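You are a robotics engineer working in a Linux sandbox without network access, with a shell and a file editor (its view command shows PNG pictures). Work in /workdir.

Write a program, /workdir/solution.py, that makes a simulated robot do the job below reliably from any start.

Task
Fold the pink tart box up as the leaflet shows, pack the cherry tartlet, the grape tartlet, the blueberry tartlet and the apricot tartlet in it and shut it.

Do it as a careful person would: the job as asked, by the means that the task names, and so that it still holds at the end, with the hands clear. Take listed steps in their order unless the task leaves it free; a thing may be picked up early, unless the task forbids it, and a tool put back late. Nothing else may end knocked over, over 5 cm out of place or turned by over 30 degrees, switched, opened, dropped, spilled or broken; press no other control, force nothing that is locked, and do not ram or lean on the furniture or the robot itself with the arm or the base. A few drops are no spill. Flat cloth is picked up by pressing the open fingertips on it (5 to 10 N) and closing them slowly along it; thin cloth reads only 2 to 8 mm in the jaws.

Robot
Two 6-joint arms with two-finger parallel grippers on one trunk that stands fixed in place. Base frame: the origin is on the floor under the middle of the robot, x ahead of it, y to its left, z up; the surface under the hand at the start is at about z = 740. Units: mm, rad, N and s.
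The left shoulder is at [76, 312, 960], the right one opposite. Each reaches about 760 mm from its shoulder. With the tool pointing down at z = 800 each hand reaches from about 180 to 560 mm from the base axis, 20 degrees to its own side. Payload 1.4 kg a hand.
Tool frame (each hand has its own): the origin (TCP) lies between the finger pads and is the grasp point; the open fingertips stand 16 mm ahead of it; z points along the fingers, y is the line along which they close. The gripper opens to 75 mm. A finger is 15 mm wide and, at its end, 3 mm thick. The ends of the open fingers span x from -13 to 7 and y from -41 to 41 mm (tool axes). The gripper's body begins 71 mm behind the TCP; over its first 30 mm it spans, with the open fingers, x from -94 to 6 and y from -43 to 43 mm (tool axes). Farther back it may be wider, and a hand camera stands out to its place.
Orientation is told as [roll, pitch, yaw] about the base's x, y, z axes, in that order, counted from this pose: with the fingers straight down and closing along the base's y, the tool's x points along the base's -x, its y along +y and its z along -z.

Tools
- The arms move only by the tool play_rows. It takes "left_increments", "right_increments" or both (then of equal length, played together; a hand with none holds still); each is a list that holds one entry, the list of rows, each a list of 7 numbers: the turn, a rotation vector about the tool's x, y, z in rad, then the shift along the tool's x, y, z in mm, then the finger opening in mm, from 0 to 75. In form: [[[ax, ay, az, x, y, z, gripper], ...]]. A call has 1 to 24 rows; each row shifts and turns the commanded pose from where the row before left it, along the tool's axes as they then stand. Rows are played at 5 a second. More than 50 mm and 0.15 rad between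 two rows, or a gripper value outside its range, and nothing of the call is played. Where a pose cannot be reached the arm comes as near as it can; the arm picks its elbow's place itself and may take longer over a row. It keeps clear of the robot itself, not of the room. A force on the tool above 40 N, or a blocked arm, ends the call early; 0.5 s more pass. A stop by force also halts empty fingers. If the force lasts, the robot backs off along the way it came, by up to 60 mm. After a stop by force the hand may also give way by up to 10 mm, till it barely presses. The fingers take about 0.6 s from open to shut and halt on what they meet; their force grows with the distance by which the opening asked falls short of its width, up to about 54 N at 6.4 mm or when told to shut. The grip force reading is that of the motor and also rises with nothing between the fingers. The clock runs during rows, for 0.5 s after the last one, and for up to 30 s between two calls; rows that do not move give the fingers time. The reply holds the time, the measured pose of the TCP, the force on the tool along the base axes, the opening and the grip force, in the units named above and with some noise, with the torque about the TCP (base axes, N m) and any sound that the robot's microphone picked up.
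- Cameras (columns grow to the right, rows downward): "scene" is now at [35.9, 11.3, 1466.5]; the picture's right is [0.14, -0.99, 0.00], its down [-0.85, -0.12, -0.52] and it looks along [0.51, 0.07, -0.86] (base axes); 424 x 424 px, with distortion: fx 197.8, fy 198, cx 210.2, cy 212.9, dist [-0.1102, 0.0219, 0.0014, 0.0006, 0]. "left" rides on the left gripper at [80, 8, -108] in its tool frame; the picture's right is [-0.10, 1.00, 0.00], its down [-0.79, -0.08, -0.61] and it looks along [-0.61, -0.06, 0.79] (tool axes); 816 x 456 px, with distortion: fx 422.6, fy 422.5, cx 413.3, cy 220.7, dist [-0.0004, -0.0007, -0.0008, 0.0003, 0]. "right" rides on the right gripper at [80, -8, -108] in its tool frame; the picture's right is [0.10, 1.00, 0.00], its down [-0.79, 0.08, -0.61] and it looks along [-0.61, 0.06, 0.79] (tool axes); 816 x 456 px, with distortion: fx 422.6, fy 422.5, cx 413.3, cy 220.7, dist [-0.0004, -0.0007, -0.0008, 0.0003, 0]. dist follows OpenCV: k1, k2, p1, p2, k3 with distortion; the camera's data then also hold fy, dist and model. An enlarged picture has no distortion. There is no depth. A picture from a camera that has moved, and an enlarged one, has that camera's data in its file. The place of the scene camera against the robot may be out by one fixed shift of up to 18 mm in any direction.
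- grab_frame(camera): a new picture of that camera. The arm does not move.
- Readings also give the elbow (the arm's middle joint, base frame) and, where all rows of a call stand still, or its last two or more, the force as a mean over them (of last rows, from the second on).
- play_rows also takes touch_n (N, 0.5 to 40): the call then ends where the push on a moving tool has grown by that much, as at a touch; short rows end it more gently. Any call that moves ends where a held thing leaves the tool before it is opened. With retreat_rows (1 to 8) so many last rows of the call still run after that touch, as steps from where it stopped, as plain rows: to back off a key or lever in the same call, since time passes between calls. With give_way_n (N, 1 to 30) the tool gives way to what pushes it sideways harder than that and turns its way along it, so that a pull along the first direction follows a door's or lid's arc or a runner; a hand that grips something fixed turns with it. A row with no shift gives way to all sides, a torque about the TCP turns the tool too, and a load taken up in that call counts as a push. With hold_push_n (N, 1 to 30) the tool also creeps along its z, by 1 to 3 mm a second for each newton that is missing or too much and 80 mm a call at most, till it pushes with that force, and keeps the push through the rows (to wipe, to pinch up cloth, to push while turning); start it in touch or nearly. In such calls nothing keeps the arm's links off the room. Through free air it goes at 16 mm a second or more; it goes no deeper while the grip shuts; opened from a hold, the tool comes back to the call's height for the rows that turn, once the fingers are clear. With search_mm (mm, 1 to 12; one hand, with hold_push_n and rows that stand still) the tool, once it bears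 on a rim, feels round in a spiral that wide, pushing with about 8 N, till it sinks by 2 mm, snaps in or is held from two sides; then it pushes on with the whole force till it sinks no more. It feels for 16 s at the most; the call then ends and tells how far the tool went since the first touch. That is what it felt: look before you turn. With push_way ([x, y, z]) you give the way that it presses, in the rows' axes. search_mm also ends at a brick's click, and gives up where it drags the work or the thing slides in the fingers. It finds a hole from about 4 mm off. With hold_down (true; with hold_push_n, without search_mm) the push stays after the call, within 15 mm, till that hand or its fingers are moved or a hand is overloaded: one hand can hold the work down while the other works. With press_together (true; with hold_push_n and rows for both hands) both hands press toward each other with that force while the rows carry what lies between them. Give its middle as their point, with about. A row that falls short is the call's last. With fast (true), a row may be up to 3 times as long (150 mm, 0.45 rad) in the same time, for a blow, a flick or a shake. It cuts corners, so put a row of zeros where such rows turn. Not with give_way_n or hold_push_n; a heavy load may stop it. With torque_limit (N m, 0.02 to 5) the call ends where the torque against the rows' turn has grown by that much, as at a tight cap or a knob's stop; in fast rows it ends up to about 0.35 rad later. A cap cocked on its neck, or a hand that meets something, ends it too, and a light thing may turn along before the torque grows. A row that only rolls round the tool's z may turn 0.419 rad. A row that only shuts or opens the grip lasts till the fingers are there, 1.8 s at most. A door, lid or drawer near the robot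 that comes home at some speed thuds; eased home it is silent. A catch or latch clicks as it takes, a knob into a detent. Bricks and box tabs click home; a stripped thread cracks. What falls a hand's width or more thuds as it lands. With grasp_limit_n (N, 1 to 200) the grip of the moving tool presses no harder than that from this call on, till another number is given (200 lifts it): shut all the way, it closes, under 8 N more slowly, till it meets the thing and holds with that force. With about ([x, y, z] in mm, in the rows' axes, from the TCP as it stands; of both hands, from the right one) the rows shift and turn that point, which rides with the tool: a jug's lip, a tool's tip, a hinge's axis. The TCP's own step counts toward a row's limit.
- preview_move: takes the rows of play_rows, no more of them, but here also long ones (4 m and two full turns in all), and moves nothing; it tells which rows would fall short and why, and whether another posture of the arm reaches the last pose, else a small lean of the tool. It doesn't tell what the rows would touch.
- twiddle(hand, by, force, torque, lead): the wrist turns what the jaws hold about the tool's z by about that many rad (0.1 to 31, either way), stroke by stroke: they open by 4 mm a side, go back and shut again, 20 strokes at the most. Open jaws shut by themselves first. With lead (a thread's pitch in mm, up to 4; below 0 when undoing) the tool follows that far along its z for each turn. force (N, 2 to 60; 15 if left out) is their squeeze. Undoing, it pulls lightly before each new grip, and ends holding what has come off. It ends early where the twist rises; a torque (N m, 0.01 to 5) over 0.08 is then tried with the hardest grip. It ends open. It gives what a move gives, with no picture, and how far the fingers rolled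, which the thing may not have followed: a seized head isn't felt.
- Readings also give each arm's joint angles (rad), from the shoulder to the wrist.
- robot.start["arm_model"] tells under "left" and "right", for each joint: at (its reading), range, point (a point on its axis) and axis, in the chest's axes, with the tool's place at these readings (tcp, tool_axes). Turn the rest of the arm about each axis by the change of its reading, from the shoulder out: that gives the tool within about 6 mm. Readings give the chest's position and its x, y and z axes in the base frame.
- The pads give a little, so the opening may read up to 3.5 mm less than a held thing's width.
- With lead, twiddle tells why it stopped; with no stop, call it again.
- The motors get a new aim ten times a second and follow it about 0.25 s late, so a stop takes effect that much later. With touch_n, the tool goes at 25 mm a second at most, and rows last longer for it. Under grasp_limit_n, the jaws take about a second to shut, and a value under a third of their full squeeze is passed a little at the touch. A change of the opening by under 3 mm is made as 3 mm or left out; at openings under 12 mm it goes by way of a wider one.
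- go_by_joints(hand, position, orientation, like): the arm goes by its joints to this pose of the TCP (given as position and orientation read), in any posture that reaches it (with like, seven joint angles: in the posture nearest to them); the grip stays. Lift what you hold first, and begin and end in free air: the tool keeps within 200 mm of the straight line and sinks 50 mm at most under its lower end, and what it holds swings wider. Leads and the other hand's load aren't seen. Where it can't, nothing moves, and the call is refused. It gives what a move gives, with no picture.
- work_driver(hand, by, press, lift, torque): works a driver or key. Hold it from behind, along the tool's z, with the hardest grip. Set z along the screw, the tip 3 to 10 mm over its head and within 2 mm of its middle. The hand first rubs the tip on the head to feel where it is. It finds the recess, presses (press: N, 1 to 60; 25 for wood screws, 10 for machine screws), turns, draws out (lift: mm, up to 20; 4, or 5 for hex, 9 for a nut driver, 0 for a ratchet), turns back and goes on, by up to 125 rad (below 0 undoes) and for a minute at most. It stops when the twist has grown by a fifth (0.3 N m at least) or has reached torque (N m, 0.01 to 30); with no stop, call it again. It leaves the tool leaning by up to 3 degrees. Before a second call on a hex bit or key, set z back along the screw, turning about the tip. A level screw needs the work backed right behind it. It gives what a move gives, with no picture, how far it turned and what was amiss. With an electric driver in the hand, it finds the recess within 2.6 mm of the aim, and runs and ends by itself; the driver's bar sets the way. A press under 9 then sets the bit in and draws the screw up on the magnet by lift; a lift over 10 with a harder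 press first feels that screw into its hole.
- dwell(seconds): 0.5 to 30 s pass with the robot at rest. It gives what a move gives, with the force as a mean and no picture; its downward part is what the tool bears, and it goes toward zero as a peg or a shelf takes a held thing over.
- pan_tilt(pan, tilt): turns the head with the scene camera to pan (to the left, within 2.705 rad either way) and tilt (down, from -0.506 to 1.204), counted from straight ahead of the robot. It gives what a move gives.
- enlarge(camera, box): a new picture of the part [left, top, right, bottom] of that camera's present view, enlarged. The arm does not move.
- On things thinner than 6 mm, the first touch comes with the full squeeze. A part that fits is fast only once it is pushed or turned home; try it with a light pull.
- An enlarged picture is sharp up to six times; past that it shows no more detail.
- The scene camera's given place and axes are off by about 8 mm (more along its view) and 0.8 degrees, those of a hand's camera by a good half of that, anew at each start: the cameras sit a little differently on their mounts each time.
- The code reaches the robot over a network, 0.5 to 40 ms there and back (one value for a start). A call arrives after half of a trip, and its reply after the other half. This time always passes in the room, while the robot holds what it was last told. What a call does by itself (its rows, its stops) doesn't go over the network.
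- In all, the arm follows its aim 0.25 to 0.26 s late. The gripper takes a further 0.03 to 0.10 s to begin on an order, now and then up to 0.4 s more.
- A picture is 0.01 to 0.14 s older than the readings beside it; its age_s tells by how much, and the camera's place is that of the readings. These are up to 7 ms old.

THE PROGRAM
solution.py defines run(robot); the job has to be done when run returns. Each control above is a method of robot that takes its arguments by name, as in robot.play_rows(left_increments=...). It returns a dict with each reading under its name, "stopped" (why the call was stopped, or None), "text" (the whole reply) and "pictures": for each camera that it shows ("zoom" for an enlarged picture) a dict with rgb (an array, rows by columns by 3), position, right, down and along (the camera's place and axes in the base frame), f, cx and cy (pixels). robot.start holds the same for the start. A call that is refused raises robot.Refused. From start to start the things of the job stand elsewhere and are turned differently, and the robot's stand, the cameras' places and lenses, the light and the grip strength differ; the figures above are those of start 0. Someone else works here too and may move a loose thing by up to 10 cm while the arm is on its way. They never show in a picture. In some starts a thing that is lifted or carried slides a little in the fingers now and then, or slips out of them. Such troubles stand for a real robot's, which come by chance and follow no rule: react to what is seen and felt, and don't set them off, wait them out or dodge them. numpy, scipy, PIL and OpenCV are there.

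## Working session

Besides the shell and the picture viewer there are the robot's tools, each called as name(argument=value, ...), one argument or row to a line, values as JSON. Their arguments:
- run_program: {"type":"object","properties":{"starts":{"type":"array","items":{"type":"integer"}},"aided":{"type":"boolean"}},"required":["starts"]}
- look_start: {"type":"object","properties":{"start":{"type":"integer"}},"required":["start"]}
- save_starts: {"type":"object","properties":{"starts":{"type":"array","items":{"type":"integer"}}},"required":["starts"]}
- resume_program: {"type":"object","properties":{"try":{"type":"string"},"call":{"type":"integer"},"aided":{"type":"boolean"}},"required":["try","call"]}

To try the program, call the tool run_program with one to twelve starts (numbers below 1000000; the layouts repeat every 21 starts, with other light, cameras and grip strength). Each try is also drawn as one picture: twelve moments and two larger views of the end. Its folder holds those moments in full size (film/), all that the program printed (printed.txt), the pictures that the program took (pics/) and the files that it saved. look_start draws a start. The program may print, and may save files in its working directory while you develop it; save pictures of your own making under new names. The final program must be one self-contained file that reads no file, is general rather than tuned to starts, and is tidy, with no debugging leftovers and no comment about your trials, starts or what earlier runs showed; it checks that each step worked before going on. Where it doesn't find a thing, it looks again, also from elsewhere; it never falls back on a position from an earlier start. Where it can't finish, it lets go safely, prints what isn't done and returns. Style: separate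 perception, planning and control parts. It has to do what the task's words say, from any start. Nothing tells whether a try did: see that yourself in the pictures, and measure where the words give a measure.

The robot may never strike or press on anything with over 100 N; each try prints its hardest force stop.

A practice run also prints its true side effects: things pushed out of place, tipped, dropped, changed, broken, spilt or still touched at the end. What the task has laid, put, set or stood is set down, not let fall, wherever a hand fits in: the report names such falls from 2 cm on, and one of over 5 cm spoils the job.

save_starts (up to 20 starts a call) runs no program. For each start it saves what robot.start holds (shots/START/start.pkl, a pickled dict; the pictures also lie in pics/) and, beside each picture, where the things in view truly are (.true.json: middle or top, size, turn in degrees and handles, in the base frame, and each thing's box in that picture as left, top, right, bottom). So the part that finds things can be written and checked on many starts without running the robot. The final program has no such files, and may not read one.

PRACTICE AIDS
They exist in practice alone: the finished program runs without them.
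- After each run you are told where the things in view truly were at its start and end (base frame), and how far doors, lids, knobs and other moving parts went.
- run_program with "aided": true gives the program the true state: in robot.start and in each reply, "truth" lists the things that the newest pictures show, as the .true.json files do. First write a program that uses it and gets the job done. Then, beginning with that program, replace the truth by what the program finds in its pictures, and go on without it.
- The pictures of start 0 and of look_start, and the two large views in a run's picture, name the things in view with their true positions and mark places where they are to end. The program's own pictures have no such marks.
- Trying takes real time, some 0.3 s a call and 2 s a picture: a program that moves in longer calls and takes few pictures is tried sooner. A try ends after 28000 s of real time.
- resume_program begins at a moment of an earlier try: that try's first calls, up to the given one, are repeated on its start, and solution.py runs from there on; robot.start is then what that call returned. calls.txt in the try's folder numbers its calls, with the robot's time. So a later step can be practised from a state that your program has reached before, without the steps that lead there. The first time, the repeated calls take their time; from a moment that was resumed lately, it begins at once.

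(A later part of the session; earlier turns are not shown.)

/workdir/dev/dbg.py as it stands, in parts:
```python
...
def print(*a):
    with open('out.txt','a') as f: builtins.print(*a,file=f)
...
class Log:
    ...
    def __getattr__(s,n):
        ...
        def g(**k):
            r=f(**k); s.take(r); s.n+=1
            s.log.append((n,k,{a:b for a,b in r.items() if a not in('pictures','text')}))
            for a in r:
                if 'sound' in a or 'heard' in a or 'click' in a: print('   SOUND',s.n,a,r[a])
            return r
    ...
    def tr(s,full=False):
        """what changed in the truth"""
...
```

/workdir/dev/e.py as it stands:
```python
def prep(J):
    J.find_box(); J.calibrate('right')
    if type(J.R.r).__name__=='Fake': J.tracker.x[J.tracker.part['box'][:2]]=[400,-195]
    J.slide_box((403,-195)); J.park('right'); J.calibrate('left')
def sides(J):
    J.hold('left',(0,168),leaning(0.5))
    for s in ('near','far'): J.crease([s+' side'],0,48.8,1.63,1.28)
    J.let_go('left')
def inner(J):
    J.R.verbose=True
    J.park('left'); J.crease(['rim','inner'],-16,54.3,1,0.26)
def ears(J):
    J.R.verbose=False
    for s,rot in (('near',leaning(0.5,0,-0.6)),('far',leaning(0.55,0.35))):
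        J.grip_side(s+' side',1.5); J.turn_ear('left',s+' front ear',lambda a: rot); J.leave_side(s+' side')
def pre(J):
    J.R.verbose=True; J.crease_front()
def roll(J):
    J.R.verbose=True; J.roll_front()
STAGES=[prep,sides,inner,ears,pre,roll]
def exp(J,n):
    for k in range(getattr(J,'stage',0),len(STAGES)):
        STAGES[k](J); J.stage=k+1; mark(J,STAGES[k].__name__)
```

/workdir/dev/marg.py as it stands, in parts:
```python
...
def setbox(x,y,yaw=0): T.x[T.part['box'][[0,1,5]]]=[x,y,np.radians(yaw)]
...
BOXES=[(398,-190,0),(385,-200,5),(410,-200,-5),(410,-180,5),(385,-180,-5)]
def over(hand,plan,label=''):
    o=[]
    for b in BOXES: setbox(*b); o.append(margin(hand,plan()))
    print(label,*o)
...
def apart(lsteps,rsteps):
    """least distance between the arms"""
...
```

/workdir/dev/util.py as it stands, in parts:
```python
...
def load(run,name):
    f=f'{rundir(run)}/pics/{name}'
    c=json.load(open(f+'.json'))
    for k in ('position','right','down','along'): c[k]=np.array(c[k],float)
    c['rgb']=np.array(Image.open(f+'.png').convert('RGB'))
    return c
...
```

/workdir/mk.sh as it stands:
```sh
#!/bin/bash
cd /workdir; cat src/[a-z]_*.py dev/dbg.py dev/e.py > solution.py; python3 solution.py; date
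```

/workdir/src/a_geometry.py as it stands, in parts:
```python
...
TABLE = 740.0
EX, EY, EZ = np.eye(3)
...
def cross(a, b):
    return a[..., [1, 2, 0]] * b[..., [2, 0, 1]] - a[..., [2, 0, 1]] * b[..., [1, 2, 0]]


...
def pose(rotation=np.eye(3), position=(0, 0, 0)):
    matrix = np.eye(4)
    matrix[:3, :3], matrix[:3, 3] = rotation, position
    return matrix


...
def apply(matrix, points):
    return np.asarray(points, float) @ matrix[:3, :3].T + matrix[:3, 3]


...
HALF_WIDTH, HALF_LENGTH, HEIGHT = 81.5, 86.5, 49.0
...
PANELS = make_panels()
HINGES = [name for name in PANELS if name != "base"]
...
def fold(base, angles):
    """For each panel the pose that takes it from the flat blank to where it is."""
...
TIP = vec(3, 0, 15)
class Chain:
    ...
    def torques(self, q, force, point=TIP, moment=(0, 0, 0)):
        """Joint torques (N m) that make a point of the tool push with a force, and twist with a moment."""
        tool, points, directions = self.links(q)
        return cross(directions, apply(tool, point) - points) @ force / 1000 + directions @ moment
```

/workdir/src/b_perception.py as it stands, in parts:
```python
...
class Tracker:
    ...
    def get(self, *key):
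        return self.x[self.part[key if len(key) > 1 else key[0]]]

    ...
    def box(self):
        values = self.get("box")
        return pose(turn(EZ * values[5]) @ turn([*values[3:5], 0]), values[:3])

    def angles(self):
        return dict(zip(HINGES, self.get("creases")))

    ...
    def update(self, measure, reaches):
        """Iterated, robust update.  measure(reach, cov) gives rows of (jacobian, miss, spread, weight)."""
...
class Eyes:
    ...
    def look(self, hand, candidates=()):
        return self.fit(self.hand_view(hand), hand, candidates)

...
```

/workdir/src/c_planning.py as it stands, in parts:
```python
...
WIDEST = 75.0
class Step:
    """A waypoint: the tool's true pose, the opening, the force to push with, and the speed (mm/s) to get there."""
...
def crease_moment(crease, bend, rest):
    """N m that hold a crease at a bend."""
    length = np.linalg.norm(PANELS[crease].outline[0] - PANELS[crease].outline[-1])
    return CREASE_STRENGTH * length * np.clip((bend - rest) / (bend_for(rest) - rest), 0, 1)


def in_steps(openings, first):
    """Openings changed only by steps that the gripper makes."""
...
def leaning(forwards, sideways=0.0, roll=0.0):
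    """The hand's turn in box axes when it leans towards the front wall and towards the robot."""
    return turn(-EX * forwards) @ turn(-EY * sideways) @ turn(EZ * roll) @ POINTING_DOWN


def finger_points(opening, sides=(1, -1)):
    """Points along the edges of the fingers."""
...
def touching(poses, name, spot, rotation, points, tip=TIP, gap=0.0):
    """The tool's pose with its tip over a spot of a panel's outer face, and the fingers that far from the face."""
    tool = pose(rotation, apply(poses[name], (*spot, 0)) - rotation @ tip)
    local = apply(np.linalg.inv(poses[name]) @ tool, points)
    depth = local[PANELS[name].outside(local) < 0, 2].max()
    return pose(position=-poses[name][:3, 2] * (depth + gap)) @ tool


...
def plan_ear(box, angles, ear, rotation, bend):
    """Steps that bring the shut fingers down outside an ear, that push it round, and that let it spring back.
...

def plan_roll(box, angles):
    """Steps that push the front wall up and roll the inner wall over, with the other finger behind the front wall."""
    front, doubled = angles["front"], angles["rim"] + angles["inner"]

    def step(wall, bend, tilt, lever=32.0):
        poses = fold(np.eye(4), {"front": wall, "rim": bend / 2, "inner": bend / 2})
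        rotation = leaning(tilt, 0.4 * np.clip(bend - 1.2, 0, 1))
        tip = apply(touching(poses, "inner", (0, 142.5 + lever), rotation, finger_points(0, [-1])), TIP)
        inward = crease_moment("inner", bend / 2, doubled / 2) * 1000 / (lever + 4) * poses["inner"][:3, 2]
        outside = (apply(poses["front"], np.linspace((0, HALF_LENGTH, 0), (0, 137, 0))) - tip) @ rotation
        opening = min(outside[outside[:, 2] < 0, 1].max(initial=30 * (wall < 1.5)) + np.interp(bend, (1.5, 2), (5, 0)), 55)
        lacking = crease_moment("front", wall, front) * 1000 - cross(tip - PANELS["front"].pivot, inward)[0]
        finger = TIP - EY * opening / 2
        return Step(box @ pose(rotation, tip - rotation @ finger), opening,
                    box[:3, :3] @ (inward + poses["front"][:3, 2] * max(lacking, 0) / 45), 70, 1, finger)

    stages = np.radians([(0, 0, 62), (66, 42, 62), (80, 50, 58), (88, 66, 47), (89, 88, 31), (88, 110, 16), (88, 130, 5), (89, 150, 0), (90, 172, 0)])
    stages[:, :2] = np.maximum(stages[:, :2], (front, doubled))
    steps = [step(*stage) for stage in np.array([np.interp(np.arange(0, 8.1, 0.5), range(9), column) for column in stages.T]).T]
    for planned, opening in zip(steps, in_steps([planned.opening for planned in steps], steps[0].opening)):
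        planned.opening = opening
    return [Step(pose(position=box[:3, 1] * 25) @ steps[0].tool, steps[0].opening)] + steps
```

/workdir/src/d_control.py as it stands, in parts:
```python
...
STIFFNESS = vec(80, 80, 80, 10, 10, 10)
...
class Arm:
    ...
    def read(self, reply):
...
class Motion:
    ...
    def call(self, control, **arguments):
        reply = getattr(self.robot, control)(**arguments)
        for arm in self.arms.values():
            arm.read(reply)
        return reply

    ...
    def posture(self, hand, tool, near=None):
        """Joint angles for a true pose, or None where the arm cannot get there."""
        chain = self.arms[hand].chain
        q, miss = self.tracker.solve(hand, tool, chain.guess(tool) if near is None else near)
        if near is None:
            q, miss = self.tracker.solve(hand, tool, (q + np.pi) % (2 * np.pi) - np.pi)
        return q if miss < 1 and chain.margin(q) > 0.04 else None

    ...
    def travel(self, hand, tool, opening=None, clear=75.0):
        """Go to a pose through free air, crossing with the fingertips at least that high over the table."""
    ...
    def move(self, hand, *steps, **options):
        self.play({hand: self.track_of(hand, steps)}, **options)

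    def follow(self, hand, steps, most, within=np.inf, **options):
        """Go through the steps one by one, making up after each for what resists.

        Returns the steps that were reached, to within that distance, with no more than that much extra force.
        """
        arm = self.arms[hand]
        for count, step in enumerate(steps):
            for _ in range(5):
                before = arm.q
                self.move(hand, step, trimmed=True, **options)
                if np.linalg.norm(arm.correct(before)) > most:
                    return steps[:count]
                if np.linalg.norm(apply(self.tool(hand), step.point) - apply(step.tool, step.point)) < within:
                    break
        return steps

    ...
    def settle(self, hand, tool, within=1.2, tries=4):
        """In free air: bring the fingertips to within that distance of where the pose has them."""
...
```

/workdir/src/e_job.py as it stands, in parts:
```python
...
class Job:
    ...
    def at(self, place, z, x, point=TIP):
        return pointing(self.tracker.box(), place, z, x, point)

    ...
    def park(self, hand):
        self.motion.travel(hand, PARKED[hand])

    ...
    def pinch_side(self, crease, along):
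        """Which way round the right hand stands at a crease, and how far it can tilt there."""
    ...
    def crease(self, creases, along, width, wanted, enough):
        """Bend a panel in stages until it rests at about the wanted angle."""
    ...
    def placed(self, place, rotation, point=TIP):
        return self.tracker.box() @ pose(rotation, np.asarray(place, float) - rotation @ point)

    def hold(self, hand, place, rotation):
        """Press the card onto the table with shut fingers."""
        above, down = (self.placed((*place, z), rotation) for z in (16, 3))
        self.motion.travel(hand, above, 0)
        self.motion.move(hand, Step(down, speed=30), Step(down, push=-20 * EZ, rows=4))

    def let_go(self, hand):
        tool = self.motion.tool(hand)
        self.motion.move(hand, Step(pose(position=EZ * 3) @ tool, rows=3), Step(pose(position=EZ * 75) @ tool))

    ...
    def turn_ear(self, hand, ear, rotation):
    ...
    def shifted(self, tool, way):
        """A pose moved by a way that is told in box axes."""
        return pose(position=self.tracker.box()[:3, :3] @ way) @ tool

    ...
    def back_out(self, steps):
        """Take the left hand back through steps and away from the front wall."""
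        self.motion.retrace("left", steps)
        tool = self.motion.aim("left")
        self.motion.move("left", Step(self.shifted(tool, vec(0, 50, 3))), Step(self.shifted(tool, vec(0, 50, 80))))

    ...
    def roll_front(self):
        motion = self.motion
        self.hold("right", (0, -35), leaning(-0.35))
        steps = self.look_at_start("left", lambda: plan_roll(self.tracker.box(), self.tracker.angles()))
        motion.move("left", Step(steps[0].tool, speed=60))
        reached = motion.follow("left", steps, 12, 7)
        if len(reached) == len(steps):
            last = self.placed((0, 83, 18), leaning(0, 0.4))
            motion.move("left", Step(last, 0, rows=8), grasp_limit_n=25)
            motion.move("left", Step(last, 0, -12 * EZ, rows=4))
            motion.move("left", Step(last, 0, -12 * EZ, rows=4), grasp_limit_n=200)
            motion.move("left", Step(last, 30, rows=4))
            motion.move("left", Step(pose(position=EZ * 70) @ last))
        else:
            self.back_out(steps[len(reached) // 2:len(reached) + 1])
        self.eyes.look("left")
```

View /workdir/runs/048_start12/film.png

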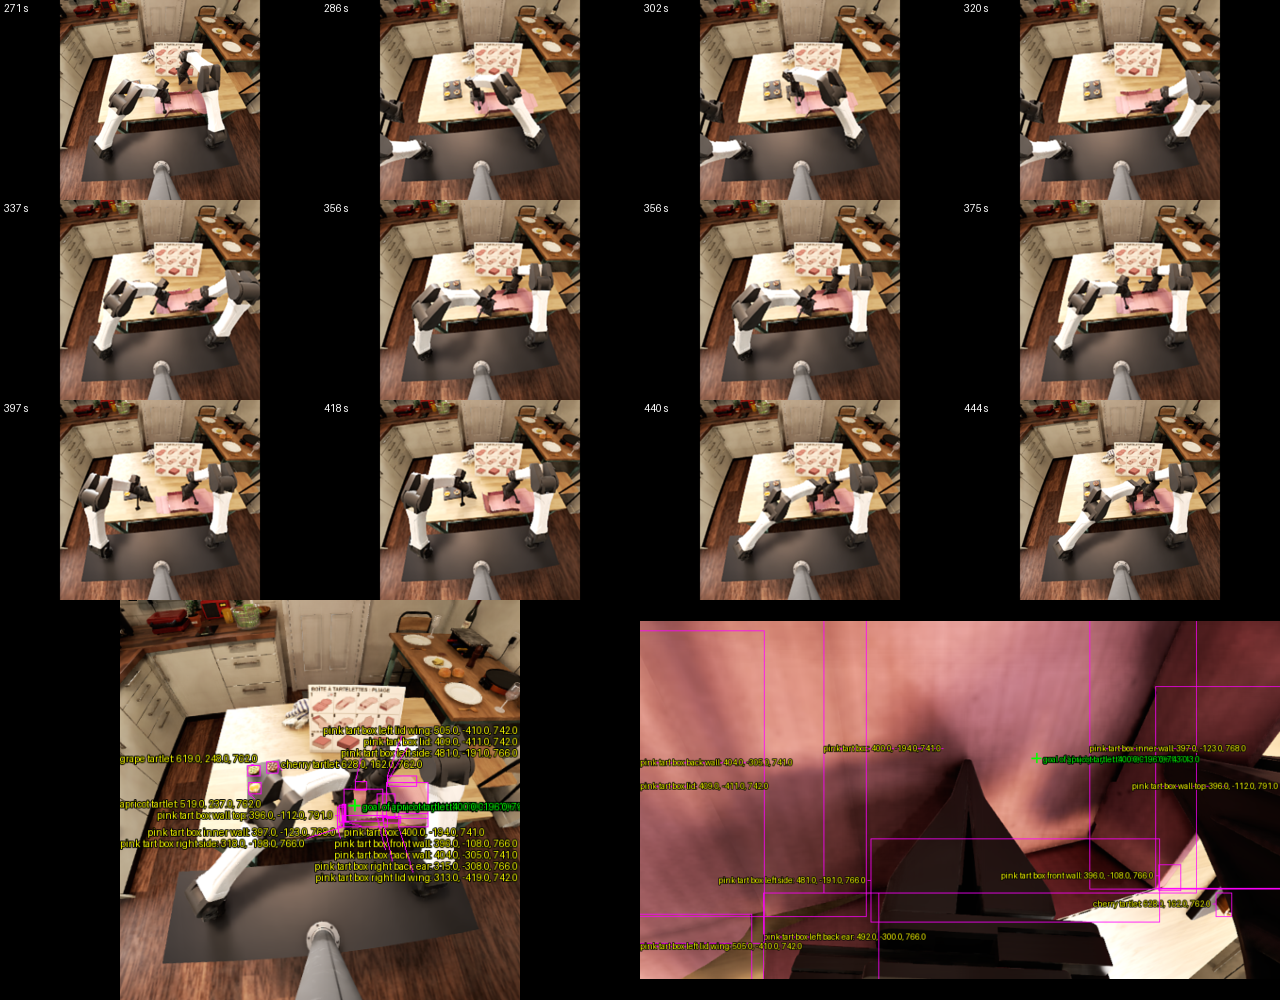

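```bash
cd /workdir && python3 - <<'EOF'
import pickle,numpy as np
L=pickle.load(open('runs/048_start12/log.pkl','rb'))
for n,k,r in L[-20:]:
    if 'left_increments' in k: print([round(x[6],1) for x in k['left_increments'][0]],r['left_opening'],r['left_grip_force'],round(r['clock'],1),[x for x in r if x not in L[0][2]], {a:b for a,b in k.items() if 'incr' not in a})
EOF
tail -4 runs/048_start12/calls.txt | cut -c1-300; grep -l "held thing" runs/*/out.txt | tr '\n' ' '
```

```text
[35.0] 35.0 0.0 424.5 ['left_mean force', 'right_mean force'] {}
[35.0, 35.0] 35.0 0.1 425.5 [] {}
[35.0, 35.0] 35.0 0.0 426.4 [] {}
[35.0, 35.0] 35.0 0.1 427.4 [] {}
[35.0] 35.0 0.1 428.1 [] {}
[46.5] 47.2 0.4 428.9 [] {}
[49.8, 49.8] 50.2 0.9 429.8 [] {}
[52.9, 52.9] 53.5 1.0 430.8 [] {}
[49.8, 49.8] 49.8 1.1 431.9 [] {}
[49.8] 49.8 1.5 432.7 [] {}
[49.8, 49.8, 49.8] 49.8 0.9 433.8 [] {}
[44.5, 44.5, 44.5] 44.9 0.8 435.0 [] {}
[40.0, 40.0] 39.9 0.6 435.9 [] {}
[36.8, 36.8] 37.0 0.8 436.9 [] {}
[33.7, 33.7] 34.0 0.8 437.8 [] {}
[30.4] 30.4 1.6 439.1 [] {}
[26.6] 24.8 2.9 440.3 [] {}
[26.6] 25.1 4.0 441.1 [] {}
[20.9] 18.5 41.5 442.4 ['stopped in row 1 (left hand)'] {}
271 440.3 s play_rows
272 441.1 s play_rows
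273 442.4 s play_rows
274 443.5 s play_rows
runs/028_start3/out.txt runs/048_start12/out.txt 
```

```bash
cd /workdir && python3 - <<'EOF'
import re
p='src/c_planning.py'; s=open(p).read()
i=s.index('def plan_roll')
s=s[:i]+'''def plan_roll(box, angles):
    """Steps that push the front wall up and roll the inner wall over, with the other finger behind the front wall."""
    front, doubled = angles["front"], angles["rim"] + angles["inner"]

    def step(wall, bend, tilt, lever):
        rim = min(max(0.55 * bend, bend - 0.5), 1.71)
        poses = fold(np.eye(4), {"front": wall, "rim": rim, "inner": bend - rim})
        rotation = leaning(tilt, 0.4 * np.clip(bend - 1.2, 0, 1))
        tip = apply(touching(poses, "inner", (0, 142.5 + lever), rotation, finger_points(0, [-1])), TIP)
        inward = crease_moment("inner", bend / 2, doubled / 2) * 1000 / (lever + 4) * poses["inner"][:3, 2]
        outside = (apply(poses["front"], np.linspace((0, HALF_LENGTH, 0), (0, 137, 0))) - tip) @ rotation
        opening = min(outside[outside[:, 2] < 0, 1].max(initial=30 * (wall < 1.5)) + np.interp(bend, (1.5, 2), (5, 2)), 60)
        lacking = crease_moment("front", wall, front) * 1000 - cross(tip - PANELS["front"].pivot, inward)[0]
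        finger = TIP - EY * opening / 2
        return Step(box @ pose(rotation, tip - rotation @ finger), opening,
                    box[:3, :3] @ (inward + poses["front"][:3, 2] * max(lacking, 0) / 45), 70, 1, finger)

    stages = np.array([(0, 0, 62, 32), (66, 42, 62, 32), (80, 50, 58, 32), (88, 66, 47, 32), (89, 88, 31, 33),
                       (88, 110, 16, 35), (88, 128, 5, 40), (89, 144, 0, 46)], float)
    stages[:, :3] = np.maximum(np.radians(stages[:, :3]), (front, doubled, 0))
    steps = [step(*stage) for stage in np.array([np.interp(np.arange(0, 7.1, 0.5), range(8), column) for column in stages.T]).T]
    for planned, opening in zip(steps, in_steps([planned.opening for planned in steps], steps[0].opening)):
        planned.opening = opening
    lowest = Step(pose(position=EZ * (TABLE + 6 - apply(steps[-1].tool, TIP)[2])) @ steps[-1].tool, push=steps[-1].push[:3])
    return [Step(pose(position=box[:3, 1] * 25) @ steps[0].tool, steps[0].opening), *steps, lowest]
'''
open(p,'w').write(s)
p='src/d_control.py'; s=open(p).read()
s=s.replace('''    def follow(self''','''    def squeeze(self, hand, opening, force=200, rows=3):
        """Work the jaws alone."""
        self.arms[hand].grip = opening
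        return self.call("play_rows", **{f"{hand}_increments": [[[0.0] * 6 + [opening]] * rows]}, grasp_limit_n=force)

    def follow(self''')
open(p,'w').write(s)
p='src/e_job.py'; s=open(p).read()
i=s.index('        if len(reached) == len(steps):\n            last = self.placed((0, 83, 18)'); j=s.index('        else:\n            self.back_out(steps[len(reached) // 2')
s=s[:i]+'''        if len(reached) == len(steps):
            for force in (15, 30, 45):
                motion.squeeze("left", 0, force, 6)
                print('squeeze', force, self.arms['left'].opening, self.R.last['left_grip_force'], self.R.tr(True), self.R.last['stopped'])
                if self.arms["left"].opening < 11:
                    break
            motion.squeeze("left", 0, 5, 6)
            print('squeeze', 5, self.arms['left'].opening, self.R.last['left_grip_force'], self.R.tr(True))
            motion.squeeze("left", 30)
            print('open', self.R.tr(True))
            motion.move("left", Step(self.placed((0, 83, 12), leaning(0, 0.4)), rows=2), Step(self.placed((0, 83, 80), leaning(0, 0.4))))
            self.let_go("right")
'''+s[j:]
open(p,'w').write(s)
EOF
./mk.sh; cat > tmp/t.py <<'EOF'
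exec(open('/workdir/dev/marg.py').read())
A=dict.fromkeys(HINGES,0.); A.update(front=0.82,rim=0.24,inner=0.2)
over('left',lambda: plan_roll(T.box(),A),'roll')
for s in plan_roll(np.eye(4)+pose(position=(0,0,740))-np.eye(4),A): print(apply(s.tool,s.point)-[0,0,740],s.opening,s.push[:3])
EOF
python3 tmp/t.py
```

```text
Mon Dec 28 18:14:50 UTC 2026
roll 0.58j4x248 0.62j3x229 0.53j4x268 0.63j4x254 0.52j4x243
[  0.   169.27  57.51] 35.0 [0. 0. 0.]
[  0.   136.05  72.97] 35.0 [0. 0. 0.]
[  0.   117.84  81.12] 35.0 [ 0.   -0.86 -0.  ]
[ 0.   98.44 84.28] 35.0 [ 0.   -1.63 -0.53]
[ 0.   85.65 84.02] 35.0 [ 0.   -1.85 -1.03]
[ 0.   73.48 81.91] 46.626926632617554 [ 0.   -1.94 -1.63]
[ 0.   64.27 77.41] 50.63358864140294 [ 0.   -2.06 -2.64]
[ 0.   56.06 71.56] 53.73358864140294 [ 0.   -1.82 -3.74]
[ 0.   51.63 65.04] 53.73358864140294 [ 0.   -1.29 -4.98]
[ 0.   48.54 57.8 ] 50.63358864140294 [ 0.   -0.27 -5.07]
[ 0.   47.27 50.68] 47.533588641402936 [ 0.    0.49 -4.9 ]
[ 0.   47.33 43.16] 44.433588641402935 [ 0.    0.43 -4.55]
[ 0.   46.69 35.83] 44.433588641402935 [ 0.    0.38 -3.98]
[ 0.   47.4  28.28] 44.433588641402935 [ 0.    0.34 -3.38]
[ 0.   48.45 21.29] 41.33358864140293 [ 0.    0.26 -2.79]
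[ 0.   50.87 14.3 ] 41.33358864140293 [ 0.    0.17 -2.21]
[ 0.   70.88  6.  ] None [ 0.    0.17 -2.21]
```

resume_program(
  try="048_start12",
  call=249,
  aided=true,
)

```text
start 12: the program ran to its end; ended at 452 s after 30 calls; force stops 0; side effects: none; picture: runs/049_start12/film.png
truly, at the start (base frame, mm): pink tart box middle [510.0, -142.0, 742.0], turned 180.0 degrees; cherry tartlet middle [628.0, 162.0, 762.0], turned 96.0 degrees; pink tart box inside top [510.0, -143.0, 743.0], turned 180.0 degrees; grape tartlet middle [619.0, 248.0, 762.0], turned 119.0 degrees; blueberry tartlet middle [528.0, 151.0, 762.0], turned 142.0 degrees; apricot tartlet middle [519.0, 237.0, 762.0], turned 165.0 degrees; pink tart box right side middle [404.0, -141.0, 742.0], turned to -0.0 degrees (shut 90.0, open 0.0); pink tart box right front ear middle [404.0, -29.0, 741.0], turned to 0.0 degrees (shut 90.0, open 0.0); pink tart box right back ear middle [404.0, -252.0, 742.0], turned to -0.0 degrees (shut 90.0, open 0.0); pink tart box front wall middle [510.0, -30.0, 741.0], turned to 0.0 degrees (shut 90.0, open 0.0); pink tart box wall top middle [510.0, -2.0, 741.0], turned to -0.0 degrees (shut 90.0, open 0.0); pink tart box inner wall middle [510.0, 25.0, 741.0], turned to -0.0 degrees (shut 90.0, open 0.0); pink tart box back wall middle [510.0, -253.0, 742.0], turned to -0.0 degrees (shut 90.0, open 0.0); pink tart box right lid wing middle [414.0, -362.0, 741.0], turned to 0.0 degrees (shut 90.0, open 0.0); pink tart box left side middle [616.0, -142.0, 742.0], turned to -0.0 degrees (shut 90.0, open 0.0); pink tart box left front ear middle [616.0, -29.0, 741.0], turned to 0.0 degrees (shut 90.0, open 0.0)
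truly, at the end (base frame, mm): pink tart box middle [400.0, -194.0, 742.0], turned -178.0 degrees; cherry tartlet middle [628.0, 162.0, 762.0], turned 96.0 degrees; pink tart box inside top [400.0, -196.0, 743.0], turned -178.0 degrees; grape tartlet middle [619.0, 248.0, 762.0], turned 119.0 degrees; blueberry tartlet middle [528.0, 151.0, 762.0], turned 142.0 degrees; pink tart box wall top middle [396.0, -111.0, 791.0], turned to 77.7 degrees (shut 90.0, open 0.0); pink tart box inner wall middle [396.0, -115.0, 768.0], turned to 101.3 degrees (shut 90.0, open 0.0); pink tart box front wall middle [396.0, -108.0, 766.0], turned to 89.6 degrees (shut 90.0, open 0.0); pink tart box left side middle [481.0, -191.0, 766.0], turned to 90.4 degrees (shut 90.0, open 0.0); pink tart box back wall middle [404.0, -305.0, 742.0], turned to 0.0 degrees (shut 90.0, open 0.0); pink tart box right side middle [318.0, -198.0, 766.0], turned to 90.0 degrees (shut 90.0, open 0.0); pink tart box left back ear middle [492.0, -300.0, 766.0], turned to -13.8 degrees (shut 90.0, open 0.0); pink tart box right back ear middle [315.0, -308.0, 766.0], turned to -17.1 degrees (shut 90.0, open 0.0); pink tart box lid middle [409.0, -411.0, 742.0], turned to -0.0 degrees (shut 90.0, open 0.0); pink tart box left lid wing middle [505.0, -410.0, 742.0], turned to 0.0 degrees (shut 90.0, open 0.0); pink tart box right lid wing middle [313.0, -419.0, 742.0], turned to 0.0 degrees (shut 90.0, open 0.0)
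truly, parts that move: pink tart box right side turns from 90 (shut) to 0 (open) degrees: -0 at the start, -0 to 94.4 on the way, 90 at the end; pink tart box right front ear turns from 90 (shut) to 0 (open) degrees: 0 at the start, -43.3 to 150.9 on the way, 89.6 at the end; pink tart box right back ear turns from 90 (shut) to 0 (open) degrees: -0 at the start, -43.4 to -0 on the way, -17.1 at the end; pink tart box front wall turns from 90 (shut) to 0 (open) degrees: 0 at the start, -1 to 90.6 on the way, 89.6 at the end; pink tart box wall top turns from 90 (shut) to 0 (open) degrees: -0 at the start, -0.2 to 97.4 on the way, 77.7 at the end; pink tart box inner wall turns from 90 (shut) to 0 (open) degrees: -0 at the start, -0.1 to 109.6 on the way, 101.3 at the end; pink tart box back wall turns from 90 (shut) to 0 (open) degrees: -0 at the start, -0.1 to -0 on the way, 0 at the end; pink tart box right lid wing turns from 90 (shut) to 0 (open) degrees: 0 at the start, 0 to 0.1 on the way, 0 at the end
```

```bash
cd /workdir; cut -c1-150 runs/049_start12/out.txt | tail -32
```

```text
resumed /workdir/runs/048_start12/cp249.pkl
#250 travel r[-2 -34 16] e[-2 1 -0] F[0 -0 2] g0/38 | (400,-194,2)y3 NS=90 FS=86 NFE=86 FFE=84 NBE=-17 FBE=-14 front=47 rim=14 inner=12 
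#251 hold r[1 -34 3] e[1 1 -0] F[3 -0 22] g0/38 | (400,-194,1)y3 
  look#253 l 0.58 35 err(5,-4,-1) 
#254 roll_front l[-1 163 70][-2 180 39] e[-2 3 -4] F[-4 2 2] g35/0 | 
#255 roll_front l[1 162 72][1 178 41] e[1 2 -2] F[-4 0 3] g35/0 | 
#256 roll_front l[-1 135 75][-1 152 44] e[-1 1 1] F[-4 2 2] g35/0 | front=50 
#257 roll_front l[1 116 81][1 133 50] e[1 -1 0] F[-4 3 2] g35/0 | NFE=88 FFE=86 front=63 
#258 roll_front l[-1 98 83][-1 114 52] e[-1 -1 -1] F[-4 3 2] g35/0 | FFE=88 front=75 rim=16 
#259 roll_front l[1 85 84][1 102 53] e[1 -1 -0] F[-5 3 2] g35/0 | NFE=89 FFE=89 front=83 rim=17 inner=14 
#260 roll_front l[1 73 85][1 98 45] e[1 -0 2] F[-5 4 4] g47/1 | front=88 rim=20 inner=16 
#261 roll_front l[1 64 79][1 95 38] e[1 -0 1] F[-4 4 4] g51/0 | NFE=90 FFE=91 front=90 rim=26 inner=21 
#262 roll_front l[1 57 71][1 95 31] e[1 2 -1] F[-5 5 5] g54/1 | rim=36 inner=28 
#263 roll_front l[1 52 60][1 95 27] e[1 2 -5] F[1 -0 1] g54/1 | FFE=93 rim=55 inner=29 
#264 roll_front l[1 52 54][0 95 29] e[1 3 -3] F[1 -0 1] g50/1 | rim=64 
#265 roll_front l[1 51 52][1 96 33] e[1 4 2] F[-4 3 6] g48/1 | FFE=94 rim=69 inner=28 
#266 roll_front l[-0 51 41][-1 94 29] e[-1 3 -2] F[-4 6 4] g45/0 | FS=89 rim=87 
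#267 roll_front l[-4 46 36][-3 90 28] e[-3 -1 1] F[-4 6 3] g45/0 | rim=90 inner=27 
#268 roll_front l[-3 46 30][-3 90 26] e[-3 -1 2] F[-4 7 4] g45/2 | FS=90 FFE=90 front=88 rim=97 inner=28 
#269 roll_front l[-3 50 27][-3 90 26] e[-3 1 6] F[-5 8 5] g40/1 | inner=34 
#270 roll_front l[-0 50 17][-0 91 18] e[-0 -1 3] F[-5 7 6] g40/3 | inner=43 
#271 roll_front l[1 50 6][1 90 6] e[1 -1 0] F[-2 1 6] g40/2 | 
squeeze 15 39.3 12.5 (400,-194,1)y2 NS=90 FS=90 NFE=90 FFE=90 NBE=-17 FBE=-14 front=88 rim=97 inner=43  None
squeeze 30 26.7 23.1 (400,-194,1)y2 NS=90 FS=90 NFE=90 FFE=90 NBE=-17 FBE=-14 front=90 rim=95 inner=63  None
squeeze 45 8.6 39.1 (400,-194,1)y2 NS=90 FS=90 NFE=90 FFE=90 NBE=-17 FBE=-14 front=90 rim=70 inner=110  None
squeeze 5 8.6 40.0 (400,-194,1)y2 NS=90 FS=90 NFE=90 FFE=90 NBE=-17 FBE=-14 front=90 rim=70 inner=110 
open (400,-194,1)y2 NS=90 FS=90 NFE=90 FFE=90 NBE=-17 FBE=-14 front=90 rim=77 inner=102 
#277 roll_front l[4 70 77][5 100 77] e[4 2 -3] F[0 -1 -2] g30/0 | 
#278 let_go r[4 -34 81] e[3 1 3] F[0 2 -1] g0/39 | (400,-194,2)y2 
  look#279 l 0.45 23 err(6,-4,0) 
== CP 279 t=452 roll | (400,-194,2)y2 NS=90 FS=90 NFE=90 FFE=90 NBE=-17 FBE=-14 front=90 rim=78 inner=101 
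END 279 451.6 (400,-194,2)y2 NS=90 FS=90 NFE=90 FFE=90 NBE=-17 FBE=-14 front=90 rim=78 inner=101 
```

```bash
cd /workdir && cp -r src bak/src_049 && python3 - <<'EOF'
import pickle,numpy as np
L=pickle.load(open('runs/049_start12/log.pkl','rb'))
base=set(L[0][2])
for i,(n,k,r) in enumerate(L):
    x=[(a,r[a]) for a in r if a not in base and 'mean' not in a and 'allow' not in a]
    if x: print(i,n,x)
print(sorted(base))
EOF
grep -il "click\|sound" runs/049_start12/*.txt runs/049_start12/pics/*.json | head
```

```text
3 grab_frame [('taken', '')]
29 grab_frame [('taken', '')]
['chest axes', 'chest position', 'clock', 'head pan, tilt', 'left_contact_force', 'left_elbow', 'left_grip_force', 'left_joint angles', 'left_opening', 'left_orientation', 'left_position', 'left_wrist_torque', "right joints allow a turn about the tool's z of", 'right_contact_force', 'right_elbow', 'right_grip_force', 'right_joint angles', 'right_opening', 'right_orientation', 'right_position', 'right_wrist_torque', 'stopped', 'truth']
```

View /workdir/runs/049_start12/o0279_left.jpg

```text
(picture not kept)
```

```bash
cd /workdir && cat > tmp/t.py <<'EOF'
exec(open('/workdir/dev/marg.py').read())
A=dict.fromkeys(HINGES,0.); A.update({'near side':1.57,'far side':1.57,'near back ear':-0.28,'far back ear':-0.25})
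for x in (EY,-EY): over('right',lambda:[Step(J.at((0,82,52),-EZ,x),75,-25*EZ)],f'rim {x}')
for ear in ('near back ear','far back ear'):
  for r in ((0,0,0),(-0.3,0,0),(-0.3,0.2,0),(-0.3,0,0.8),(-0.3,0,-0.8),(-0.3,0,1.57),(-0.3,0,-1.57)):
    over('right',lambda: sum(plan_ear(T.box(),A,ear,lambda a: leaning(*r),2.65),[]),f'{ear} {r}')
for r in ((0.45,0.3),(0.55,0.2),(0.5,0.3),(0.4,0.4)):
  over('left',lambda:[Step(J.placed((0,15,3),leaning(*r)),0,-20*EZ),Step(J.placed((0,15,80),leaning(*r)),0)],f'hold {r}')
for c,al in (('flap',0),('flap',-30),('flap',30),('near wing',-230),('far wing',-230)):
  o=[]
  for b in BOXES:
    setbox(*b); o.append(J.pinch_side(c,al))
  print(c,al,np.array(o).tolist())
setbox(*BOXES[0])
for ear in ('near back ear','far back ear'):
  print(apart([Step(J.placed((0,15,3),leaning(0.45,0.3)),0)],sum(plan_ear(T.box(),A,ear,lambda a: leaning(-0.3),2.65),[])[::2]))
EOF
python3 tmp/t.py
```

```text
rim [0. 1. 0.] 0.08j5x309 0.18j5x292 0.04j5x320 0.16j5x315 -0.04j5x296
rim [-0. -1. -0.] 0.68j3x324 0.74j3x296 0.64j3x343 0.66j3x320 0.67j3x321
near back ear (0, 0, 0) 0.66j2x168 0.65j2x166 0.67j2x171 0.71j3x191 0.56j2x146
near back ear (-0.3, 0, 0) 0.69j2x167 0.69j3x168 0.68j2x167 0.67j3x193 0.55j2x142
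near back ear (-0.3, 0.2, 0) 0.51j2x150 0.56j2x150 0.49j2x150 0.63j2x175 0.37j2x125
near back ear (-0.3, 0, 0.8) 0.65j2x200 0.67j2x205 0.64j2x194 0.69j3x230 0.53j2x169
near back ear (-0.3, 0, -0.8) 0.68j2x192 0.70j3x189 0.66j2x197 0.68j3x214 0.53j2x172
near back ear (-0.3, 0, 1.57) 0.38j5x237 0.22j5x229 0.46j5x236 0.31j5x254 0.44j2x211
near back ear (-0.3, 0, -1.57) 0.63j5x237 0.73j2x237 0.55j5x228 0.69j5x262 0.49j2x203
far back ear (0, 0, 0) 0.33j3x331 0.35j3x324 0.32j3x337 0.19j3x349 0.44j3x312
far back ear (-0.3, 0, 0) 0.28j3x335 0.24j3x331 0.30j3x338 0.02j3x356 0.44j3x313
far back ear (-0.3, 0.2, 0) 0.67j3x313 0.63j3x310 0.69j3x315 0.57j3x335 0.79j3x290
far back ear (-0.3, 0, 0.8) 0.35j3x355 0.33j3x357 0.37j3x352 0.21j3x382 0.48j3x327
far back ear (-0.3, 0, -0.8) 0.32j3x360 0.27j3x352 0.34j3x365 0.13j3x377 0.48j3x340
far back ear (-0.3, 0, 1.57) 0.42j5x383 0.32j5x371 0.48j5x385 0.38j3x396 0.52j5x360
far back ear (-0.3, 0, -1.57) 0.45j3x386 0.39j3x382 0.47j3x380 0.33j3x407 0.48j5x355
hold (0.45, 0.3) 0.86j1x218 0.88j1x200 0.76j1x237 0.88j1x223 0.90j1x213
hold (0.55, 0.2) 0.84j1x230 0.88j1x210 0.73j1x251 0.87j1x233 0.88j1x227
hold (0.5, 0.3) 0.88j1x216 0.90j1x198 0.79j1x235 0.90j1x220 0.92j1x211
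hold (0.4, 0.4) 0.88j1x205 0.89j1x189 0.80j1x222 0.89j1x211 0.94j1x199
flap 0 [[-1.0, 0.88], [-1.0, 0.88], [-1.0, 0.88], [-1.0, 0.88], [-1.0, 0.88]]
flap -30 [[-1.0, 0.88], [-1.0, 0.88], [-1.0, 0.88], [-1.0, 0.88], [-1.0, 0.88]]
flap 30 [[-1.0, 0.88], [-1.0, 0.88], [-1.0, 0.88], [-1.0, 0.88], [-1.0, 0.88]]
near wing -230 [[1.0, 0.72], [-1.0, 0.64], [1.0, 0.72], [1.0, 0.64], [1.0, 0.8]]
far wing -230 [[1.0, 0.88], [1.0, 0.88], [1.0, 0.88], [1.0, 0.88], [1.0, 0.88]]
(31, 0, 0)
(44, 0, 0)
```

```bash
cd /workdir && cat > tmp/t.py <<'EOF'
exec(open('/workdir/dev/marg.py').read())
A=dict.fromkeys(HINGES,0.); A.update({'near side':1.57,'far side':1.57,'near back ear':-0.28,'far back ear':-0.25})
setbox(*BOXES[0])
for ear,r in (('near back ear',(-0.3,0,-0.8)),('near back ear',(-0.4,-0.1,-0.5)),('near back ear',(-0.4,0,0.5)),('near back ear',(-0.4,-0.15,0)),('far back ear',(-0.4,0.2,0))):
  setbox(*BOXES[0]);print(ear,r,apart([Step(J.placed((0,15,3),leaning(0.45,0.3)),0)],sum(plan_ear(T.box(),A,ear,lambda a: leaning(*r),2.65),[])[::2]))
  over('right',lambda: sum(plan_ear(T.box(),A,ear,lambda a: leaning(*r),2.65),[]))
EOF
python3 tmp/t.py
```

```text
near back ear (-0.3, 0, -0.8) (39, 0, 0)
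 0.68j2x192 0.70j3x189 0.66j2x197 0.68j3x214 0.53j2x172
near back ear (-0.4, -0.1, -0.5) (39, 0, 0)
 0.59j3x184 0.53j3x183 0.61j3x186 0.51j3x208 0.64j2x161
near back ear (-0.4, 0, 0.5) (16, 0, 0)
 0.68j2x179 0.66j3x184 0.67j2x175 0.64j3x209 0.54j2x150
near back ear (-0.4, -0.15, 0) (35, 0, 0)
 0.52j3x178 0.47j3x180 0.54j3x177 0.44j3x205 0.62j3x152
far back ear (-0.4, 0.2, 0) (48, 0, 0)
 0.65j3x312 0.59j3x311 0.68j3x314 0.53j3x336 0.78j3x289
```

```bash
cd /workdir && python3 - <<'EOF'
p='src/e_job.py'; s=open(p).read()
s+='''
    def press_rim(self):
        """Press the rim down with both fingertips, so that the tabs go home."""
        above, down = (self.at((0, 82, z), -EZ, -EY, TIP * EZ) for z in (66, 53))
        self.motion.travel("right", self.shifted(above, 40 * EZ), WIDEST)
        self.eyes.look("right")
        above, down = (self.at((0, 82, z), -EZ, -EY, TIP * EZ) for z in (62, 52))
        self.motion.move("right", Step(above, speed=70))
        self.motion.settle("right", above)
        for force in (8, 16, 24, 30):
            self.motion.move("right", Step(down, push=-force * EZ, rows=4))
            print(self.R.last['text'][:60].replace('\\n', ' '), [w for w in self.R.last['text'].split('\\n') if 'click' in w or 'sound' in w])
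        self.let_go("right")
'''
open(p,'w').write(s)
p='dev/e.py'; s=open(p).read()
s=s.replace("STAGES=[prep,sides,inner,ears,pre,roll]",'''def rim(J):
    J.R.verbose=True; J.park('left'); J.press_rim()
def bears(J):
    J.R.verbose=False; J.park('right'); J.hold('left',(0,15),leaning(0.45,0.3))
    for s,rot in (('near',leaning(-0.3,0,-0.8)),('far',leaning(-0.4,0.2))): J.turn_ear('right',s+' back ear',lambda a: rot)
def flap(J):
    J.crease(['flap'],0,41.5,1.75,1.62)
def wings(J):
    for s in ('near','far'): J.crease([s+' wing'],-230,41.3,1.7,1.55)
STAGES=[prep,sides,inner,ears,pre,roll,rim,bears,flap,wings]''')
open(p,'w').write(s)
p='dev/dbg.py'; s=open(p).read()
s=s.replace("""            for a in r:
                if 'sound' in a or 'heard' in a or 'click' in a: print('   SOUND',s.n,a,r[a])""","""            for w in r.get('text','').split('\\n'):
                if len(w)<300 and re.search('sound|heard|click|thud|microphone',w): print('   SOUND',s.n,w,[a for a in r if re.search('sound|hear|click|micro',a)])""")
open(p,'w').write(s)
EOF
./mk.sh
```

```text
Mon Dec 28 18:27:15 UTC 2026
```

resume_program(
  try="049_start12",
  call=279,
  aided=true,
)

```text
start 12: the program ran to its end; ended at 485 s after 16 calls; force stops 0; side effects: tart box is still touched; picture: runs/050_start12/film.png
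truly, at the start (base frame, mm): pink tart box middle [510.0, -142.0, 742.0], turned 180.0 degrees; cherry tartlet middle [628.0, 162.0, 762.0], turned 96.0 degrees; pink tart box inside top [510.0, -143.0, 743.0], turned 180.0 degrees; grape tartlet middle [619.0, 248.0, 762.0], turned 119.0 degrees; blueberry tartlet middle [528.0, 151.0, 762.0], turned 142.0 degrees; apricot tartlet middle [519.0, 237.0, 762.0], turned 165.0 degrees; pink tart box right side middle [404.0, -141.0, 742.0], turned to -0.0 degrees (shut 90.0, open 0.0); pink tart box right front ear middle [404.0, -29.0, 741.0], turned to 0.0 degrees (shut 90.0, open 0.0); pink tart box right back ear middle [404.0, -252.0, 742.0], turned to -0.0 degrees (shut 90.0, open 0.0); pink tart box front wall middle [510.0, -30.0, 741.0], turned to 0.0 degrees (shut 90.0, open 0.0); pink tart box wall top middle [510.0, -2.0, 741.0], turned to -0.0 degrees (shut 90.0, open 0.0); pink tart box inner wall middle [510.0, 25.0, 741.0], turned to -0.0 degrees (shut 90.0, open 0.0); pink tart box back wall middle [510.0, -253.0, 742.0], turned to -0.0 degrees (shut 90.0, open 0.0); pink tart box right lid wing middle [414.0, -362.0, 741.0], turned to 0.0 degrees (shut 90.0, open 0.0); pink tart box left side middle [616.0, -142.0, 742.0], turned to -0.0 degrees (shut 90.0, open 0.0); pink tart box left front ear middle [616.0, -29.0, 741.0], turned to 0.0 degrees (shut 90.0, open 0.0)
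truly, at the end (base frame, mm): pink tart box middle [399.0, -195.0, 741.0], turned -177.0 degrees; cherry tartlet middle [628.0, 162.0, 762.0], turned 96.0 degrees; pink tart box inside top [399.0, -197.0, 743.0], turned -177.0 degrees; grape tartlet middle [619.0, 248.0, 762.0], turned 119.0 degrees; blueberry tartlet middle [528.0, 151.0, 762.0], turned 142.0 degrees; apricot tartlet middle [519.0, 237.0, 762.0], turned 165.0 degrees; pink tart box inner wall middle [396.0, -116.0, 766.0], turned to 87.6 degrees (shut 90.0, open 0.0); pink tart box front wall middle [395.0, -109.0, 766.0], turned to 89.4 degrees (shut 90.0, open 0.0); pink tart box wall top middle [396.0, -112.0, 790.0], turned to 91.6 degrees (shut 90.0, open 0.0); pink tart box right side middle [318.0, -199.0, 766.0], turned to 90.0 degrees (shut 90.0, open 0.0); pink tart box left side middle [480.0, -192.0, 766.0], turned to 90.4 degrees (shut 90.0, open 0.0); pink tart box back wall middle [404.0, -306.0, 741.0], turned to 0.0 degrees (shut 90.0, open 0.0); pink tart box right back ear middle [315.0, -309.0, 766.0], turned to -17.1 degrees (shut 90.0, open 0.0); pink tart box left back ear middle [492.0, -301.0, 766.0], turned to -13.8 degrees (shut 90.0, open 0.0); pink tart box right lid wing middle [313.0, -420.0, 742.0], turned to 0.0 degrees (shut 90.0, open 0.0); pink tart box lid middle [409.0, -412.0, 741.0], turned to -0.0 degrees (shut 90.0, open 0.0)
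truly, parts that move: pink tart box right side turns from 90 (shut) to 0 (open) degrees: -0 at the start, -0 to 90 on the way, 90 at the end; pink tart box right front ear turns from 90 (shut) to 0 (open) degrees: 0 at the start, 0 to 90.2 on the way, 89.6 at the end; pink tart box right back ear turns from 90 (shut) to 0 (open) degrees: -0 at the start, -17.1 to -0 on the way, -17.1 at the end; pink tart box front wall turns from 90 (shut) to 0 (open) degrees: 0 at the start, 0 to 90.6 on the way, 89.4 at the end; pink tart box wall top turns from 90 (shut) to 0 (open) degrees: -0 at the start, -0 to 97.4 on the way, 91.6 at the end; pink tart box inner wall turns from 90 (shut) to 0 (open) degrees: -0 at the start, -0 to 109.6 on the way, 87.6 at the end; pink tart box back wall turns from 90 (shut) to 0 (open) degrees: -0 at the start, -0 to -0 on the way, 0 at the end; pink tart box right lid wing turns from 90 (shut) to 0 (open) degrees: 0 at the start, 0 to 0 on the way, 0 at the end
```

```bash
cd /workdir; cut -c1-150 runs/050_start12/out.txt | grep -v turn_ear | head -80
```

```text
resumed /workdir/runs/049_start12/cp279.pkl
#280 travel l[-152 620 195][-151 649 195] e[1 0 1] F[4 1 2] g30/0 | (400,-194,2)y2 NS=90 FS=90 NFE=90 FFE=90 NBE=-17 FBE=-14 front=90 rim=78 inner=101
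  look#282 r 0.66 45 err(5,-3,0) 
#283 press_rim r[-36 76 63][39 76 63] e[1 -3 1] F[0 -1 2] g75/0 | 
   SOUND 287 heard: click, click ['heard']
#287 press_rim r[-37 77 53][37 78 54] e[0 -1 2] F[2 2 11] g75/0 | (400,-194,1)y2 front=90 rim=82 inner=97 
clock: 466.2 left_position: [223.1, 426.5, 949.3] left_orien ['heard: click, click']
#288 press_rim r[-38 77 52][36 78 52] e[-1 -2 -0] F[1 2 20] g74/0 | rim=90 inner=89 
clock: 467.6 left_position: [223.2, 426.6, 949.2] left_orien []
#289 press_rim r[34 77 49][-40 77 50] e[-3 -2 -2] F[2 1 27] g74/0 | rim=91 inner=88 
clock: 468.9 left_position: [223.2, 426.5, 949.2] left_orien []
#290 press_rim r[33 76 45][-42 75 46] e[-4 -3 -6] F[3 2 31] g74/0 | 
clock: 470.3 left_position: [223.1, 426.5, 949.1] left_orien []
#291 let_go r[35 76 123][-40 75 124] e[2 -0 3] F[-1 1 -3] g75/0 | (399,-195,2)y3 front=89 
== CP 291 t=472 rim | (399,-195,2)y3 NS=90 FS=90 NFE=90 NBE=-17 FBE=-14 front=89 rim=92 inner=88 
FAILED a move was cut short (stopped in row 6 (left hand): the arm was blocked (hand on something outside); the commanded pose is now the measured one
END 295 484.9 (399,-195,1)y3 NS=90 FS=90 NFE=90 NBE=-17 FBE=-14 front=89 rim=92 inner=88 
```

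```bash
cd /workdir && cat dev/blk.py; cat > tmp/t.py <<'EOF'
exec(open('/workdir/dev/marg.py').read())
setbox(399,-195,3)
for place,r in (((0,15),(0.45,0.3)),((0,60),(0.55,0.2)),((0,168),(0.5,0)),((0,15),(0.45,0.1)),((0,15),(0.4,0.15)),((0,15),(0.3,0.2))):
    t=J.placed((*place,3),leaning(*r)); q=M.posture('left',t)
    print(place,r,None if q is None else (M.arms['left'].chain.torques(q,-20*EZ)/STIFFNESS, q))
    over('left',lambda:[Step(J.placed((*place,3),leaning(*r)),0,-15*EZ),Step(J.placed((*place,80),leaning(*r)),0)])
L=pickle.load(open('/workdir/runs/050_start12/log.pkl','rb'))
for n,k,r in L[-2:]: print(n,len(k.get('left_increments',[[]])[0]),r['left_position'],r['left_contact_force'],r['stopped'])
EOF
python3 tmp/t.py
```

```text
import sys,pickle,numpy as np,runpy
from scipy.spatial.transform import Rotation as Ro
np.set_printoptions(precision=2,suppress=True)
G=runpy.run_path('src/a_geometry.py'); D=np.diag([-1.,1,-1])
def P(p,o):
    T=np.eye(4); T[:3,:3]=Ro.from_euler('xyz',o).as_matrix()@D; T[:3,3]=p; return T
st=pickle.load(open('shots/3/start.pkl','rb')); C={h:G['Chain'](st,h) for h in ('left','right')}
rows=[]
for run in sys.argv[1:]:
    L=pickle.load(open(f'runs/{run}/log.pkl','rb')); cmd={}; prev={}
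    for i,(n,k,e) in enumerate(L):
        if n=='go_by_joints': cmd[k['hand']]=P(k['position'],k['orientation'])
        if n=='play_rows':
            for h in ('left','right'):
                if k.get(h+'_increments'):
                    for r in k[h+'_increments'][0]:
                        T=np.eye(4); T[:3,:3]=Ro.from_rotvec(r[:3]).as_matrix(); T[:3,3]=r[3:6]; cmd[h]=cmd[h]@T
                    q=np.delete(e[h+'_joint angles'],2); qc=C[h].solve(cmd[h],q)[0]
                    rows.append((np.abs(qc-q).max(),run,i+1,np.round(qc-q,2),'STOP' if e['stopped'] else ''))
rows.sort(key=lambda r:-r[0])
for r in rows[:22]: print(*r[1:])
(0, 15) (0.45, 0.3) (array([ 0.  ,  0.14,  0.08,  0.22,  0.07, -0.04]), array([0.89, 1.07, 1.2 , 0.34, 1.56, 1.01]))
 0.89j1x230 0.91j1x213 0.80j1x249 0.91j1x236 0.94j1x224
(0, 60) (0.55, 0.2) (array([ 0.  ,  0.13,  0.07,  0.18,  0.15, -0.05]), array([0.75, 0.95, 1.48, 0.2 , 1.28, 0.79]))
 1.00j1x242 1.04j1x218 0.90j1x266 1.03j1x242 1.02j1x241
(0, 168) (0.5, 0) (array([ 0.  ,  0.11,  0.05,  0.02,  0.19, -0.05]), array([0.53, 0.93, 1.48, 0.5 , 1.12, 0.49]))
 0.90j3x278 1.04j3x243 0.72j3x312 0.98j3x268 0.82j3x288
(0, 15) (0.45, 0.1) (array([ 0.  ,  0.14,  0.07,  0.12,  0.15, -0.04]), array([0.82, 1.18, 0.97, 0.61, 1.31, 0.81]))
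 0.69j3x262 0.78j3x242 far 0.75j3x266 0.71j3x256
(0, 15) (0.4, 0.15) (array([ 0.  ,  0.14,  0.08,  0.13,  0.12, -0.04]), array([0.84, 1.16, 0.98, 0.61, 1.39, 0.82]))
 0.67j3x255 0.73j3x237 far 0.72j3x260 0.71j3x249
(0, 15) (0.3, 0.2) (array([ 0.  ,  0.14,  0.08,  0.12,  0.09, -0.03]), array([0.88, 1.19, 0.89, 0.71, 1.51, 0.83]))
 0.49j2x251 0.55j3x234 far 0.55j3x257 0.60j3x243
play_rows 3 [396.5, -176.4, 773.4] [0.1, -0.8, 1.9] None
play_rows 6 [397.1, -178.1, 763.7] [-1.0, 2.1, 3.8] stopped in row 6 (left hand): the arm was blocked (hand on something outside); the commanded pose is now the measured one
```

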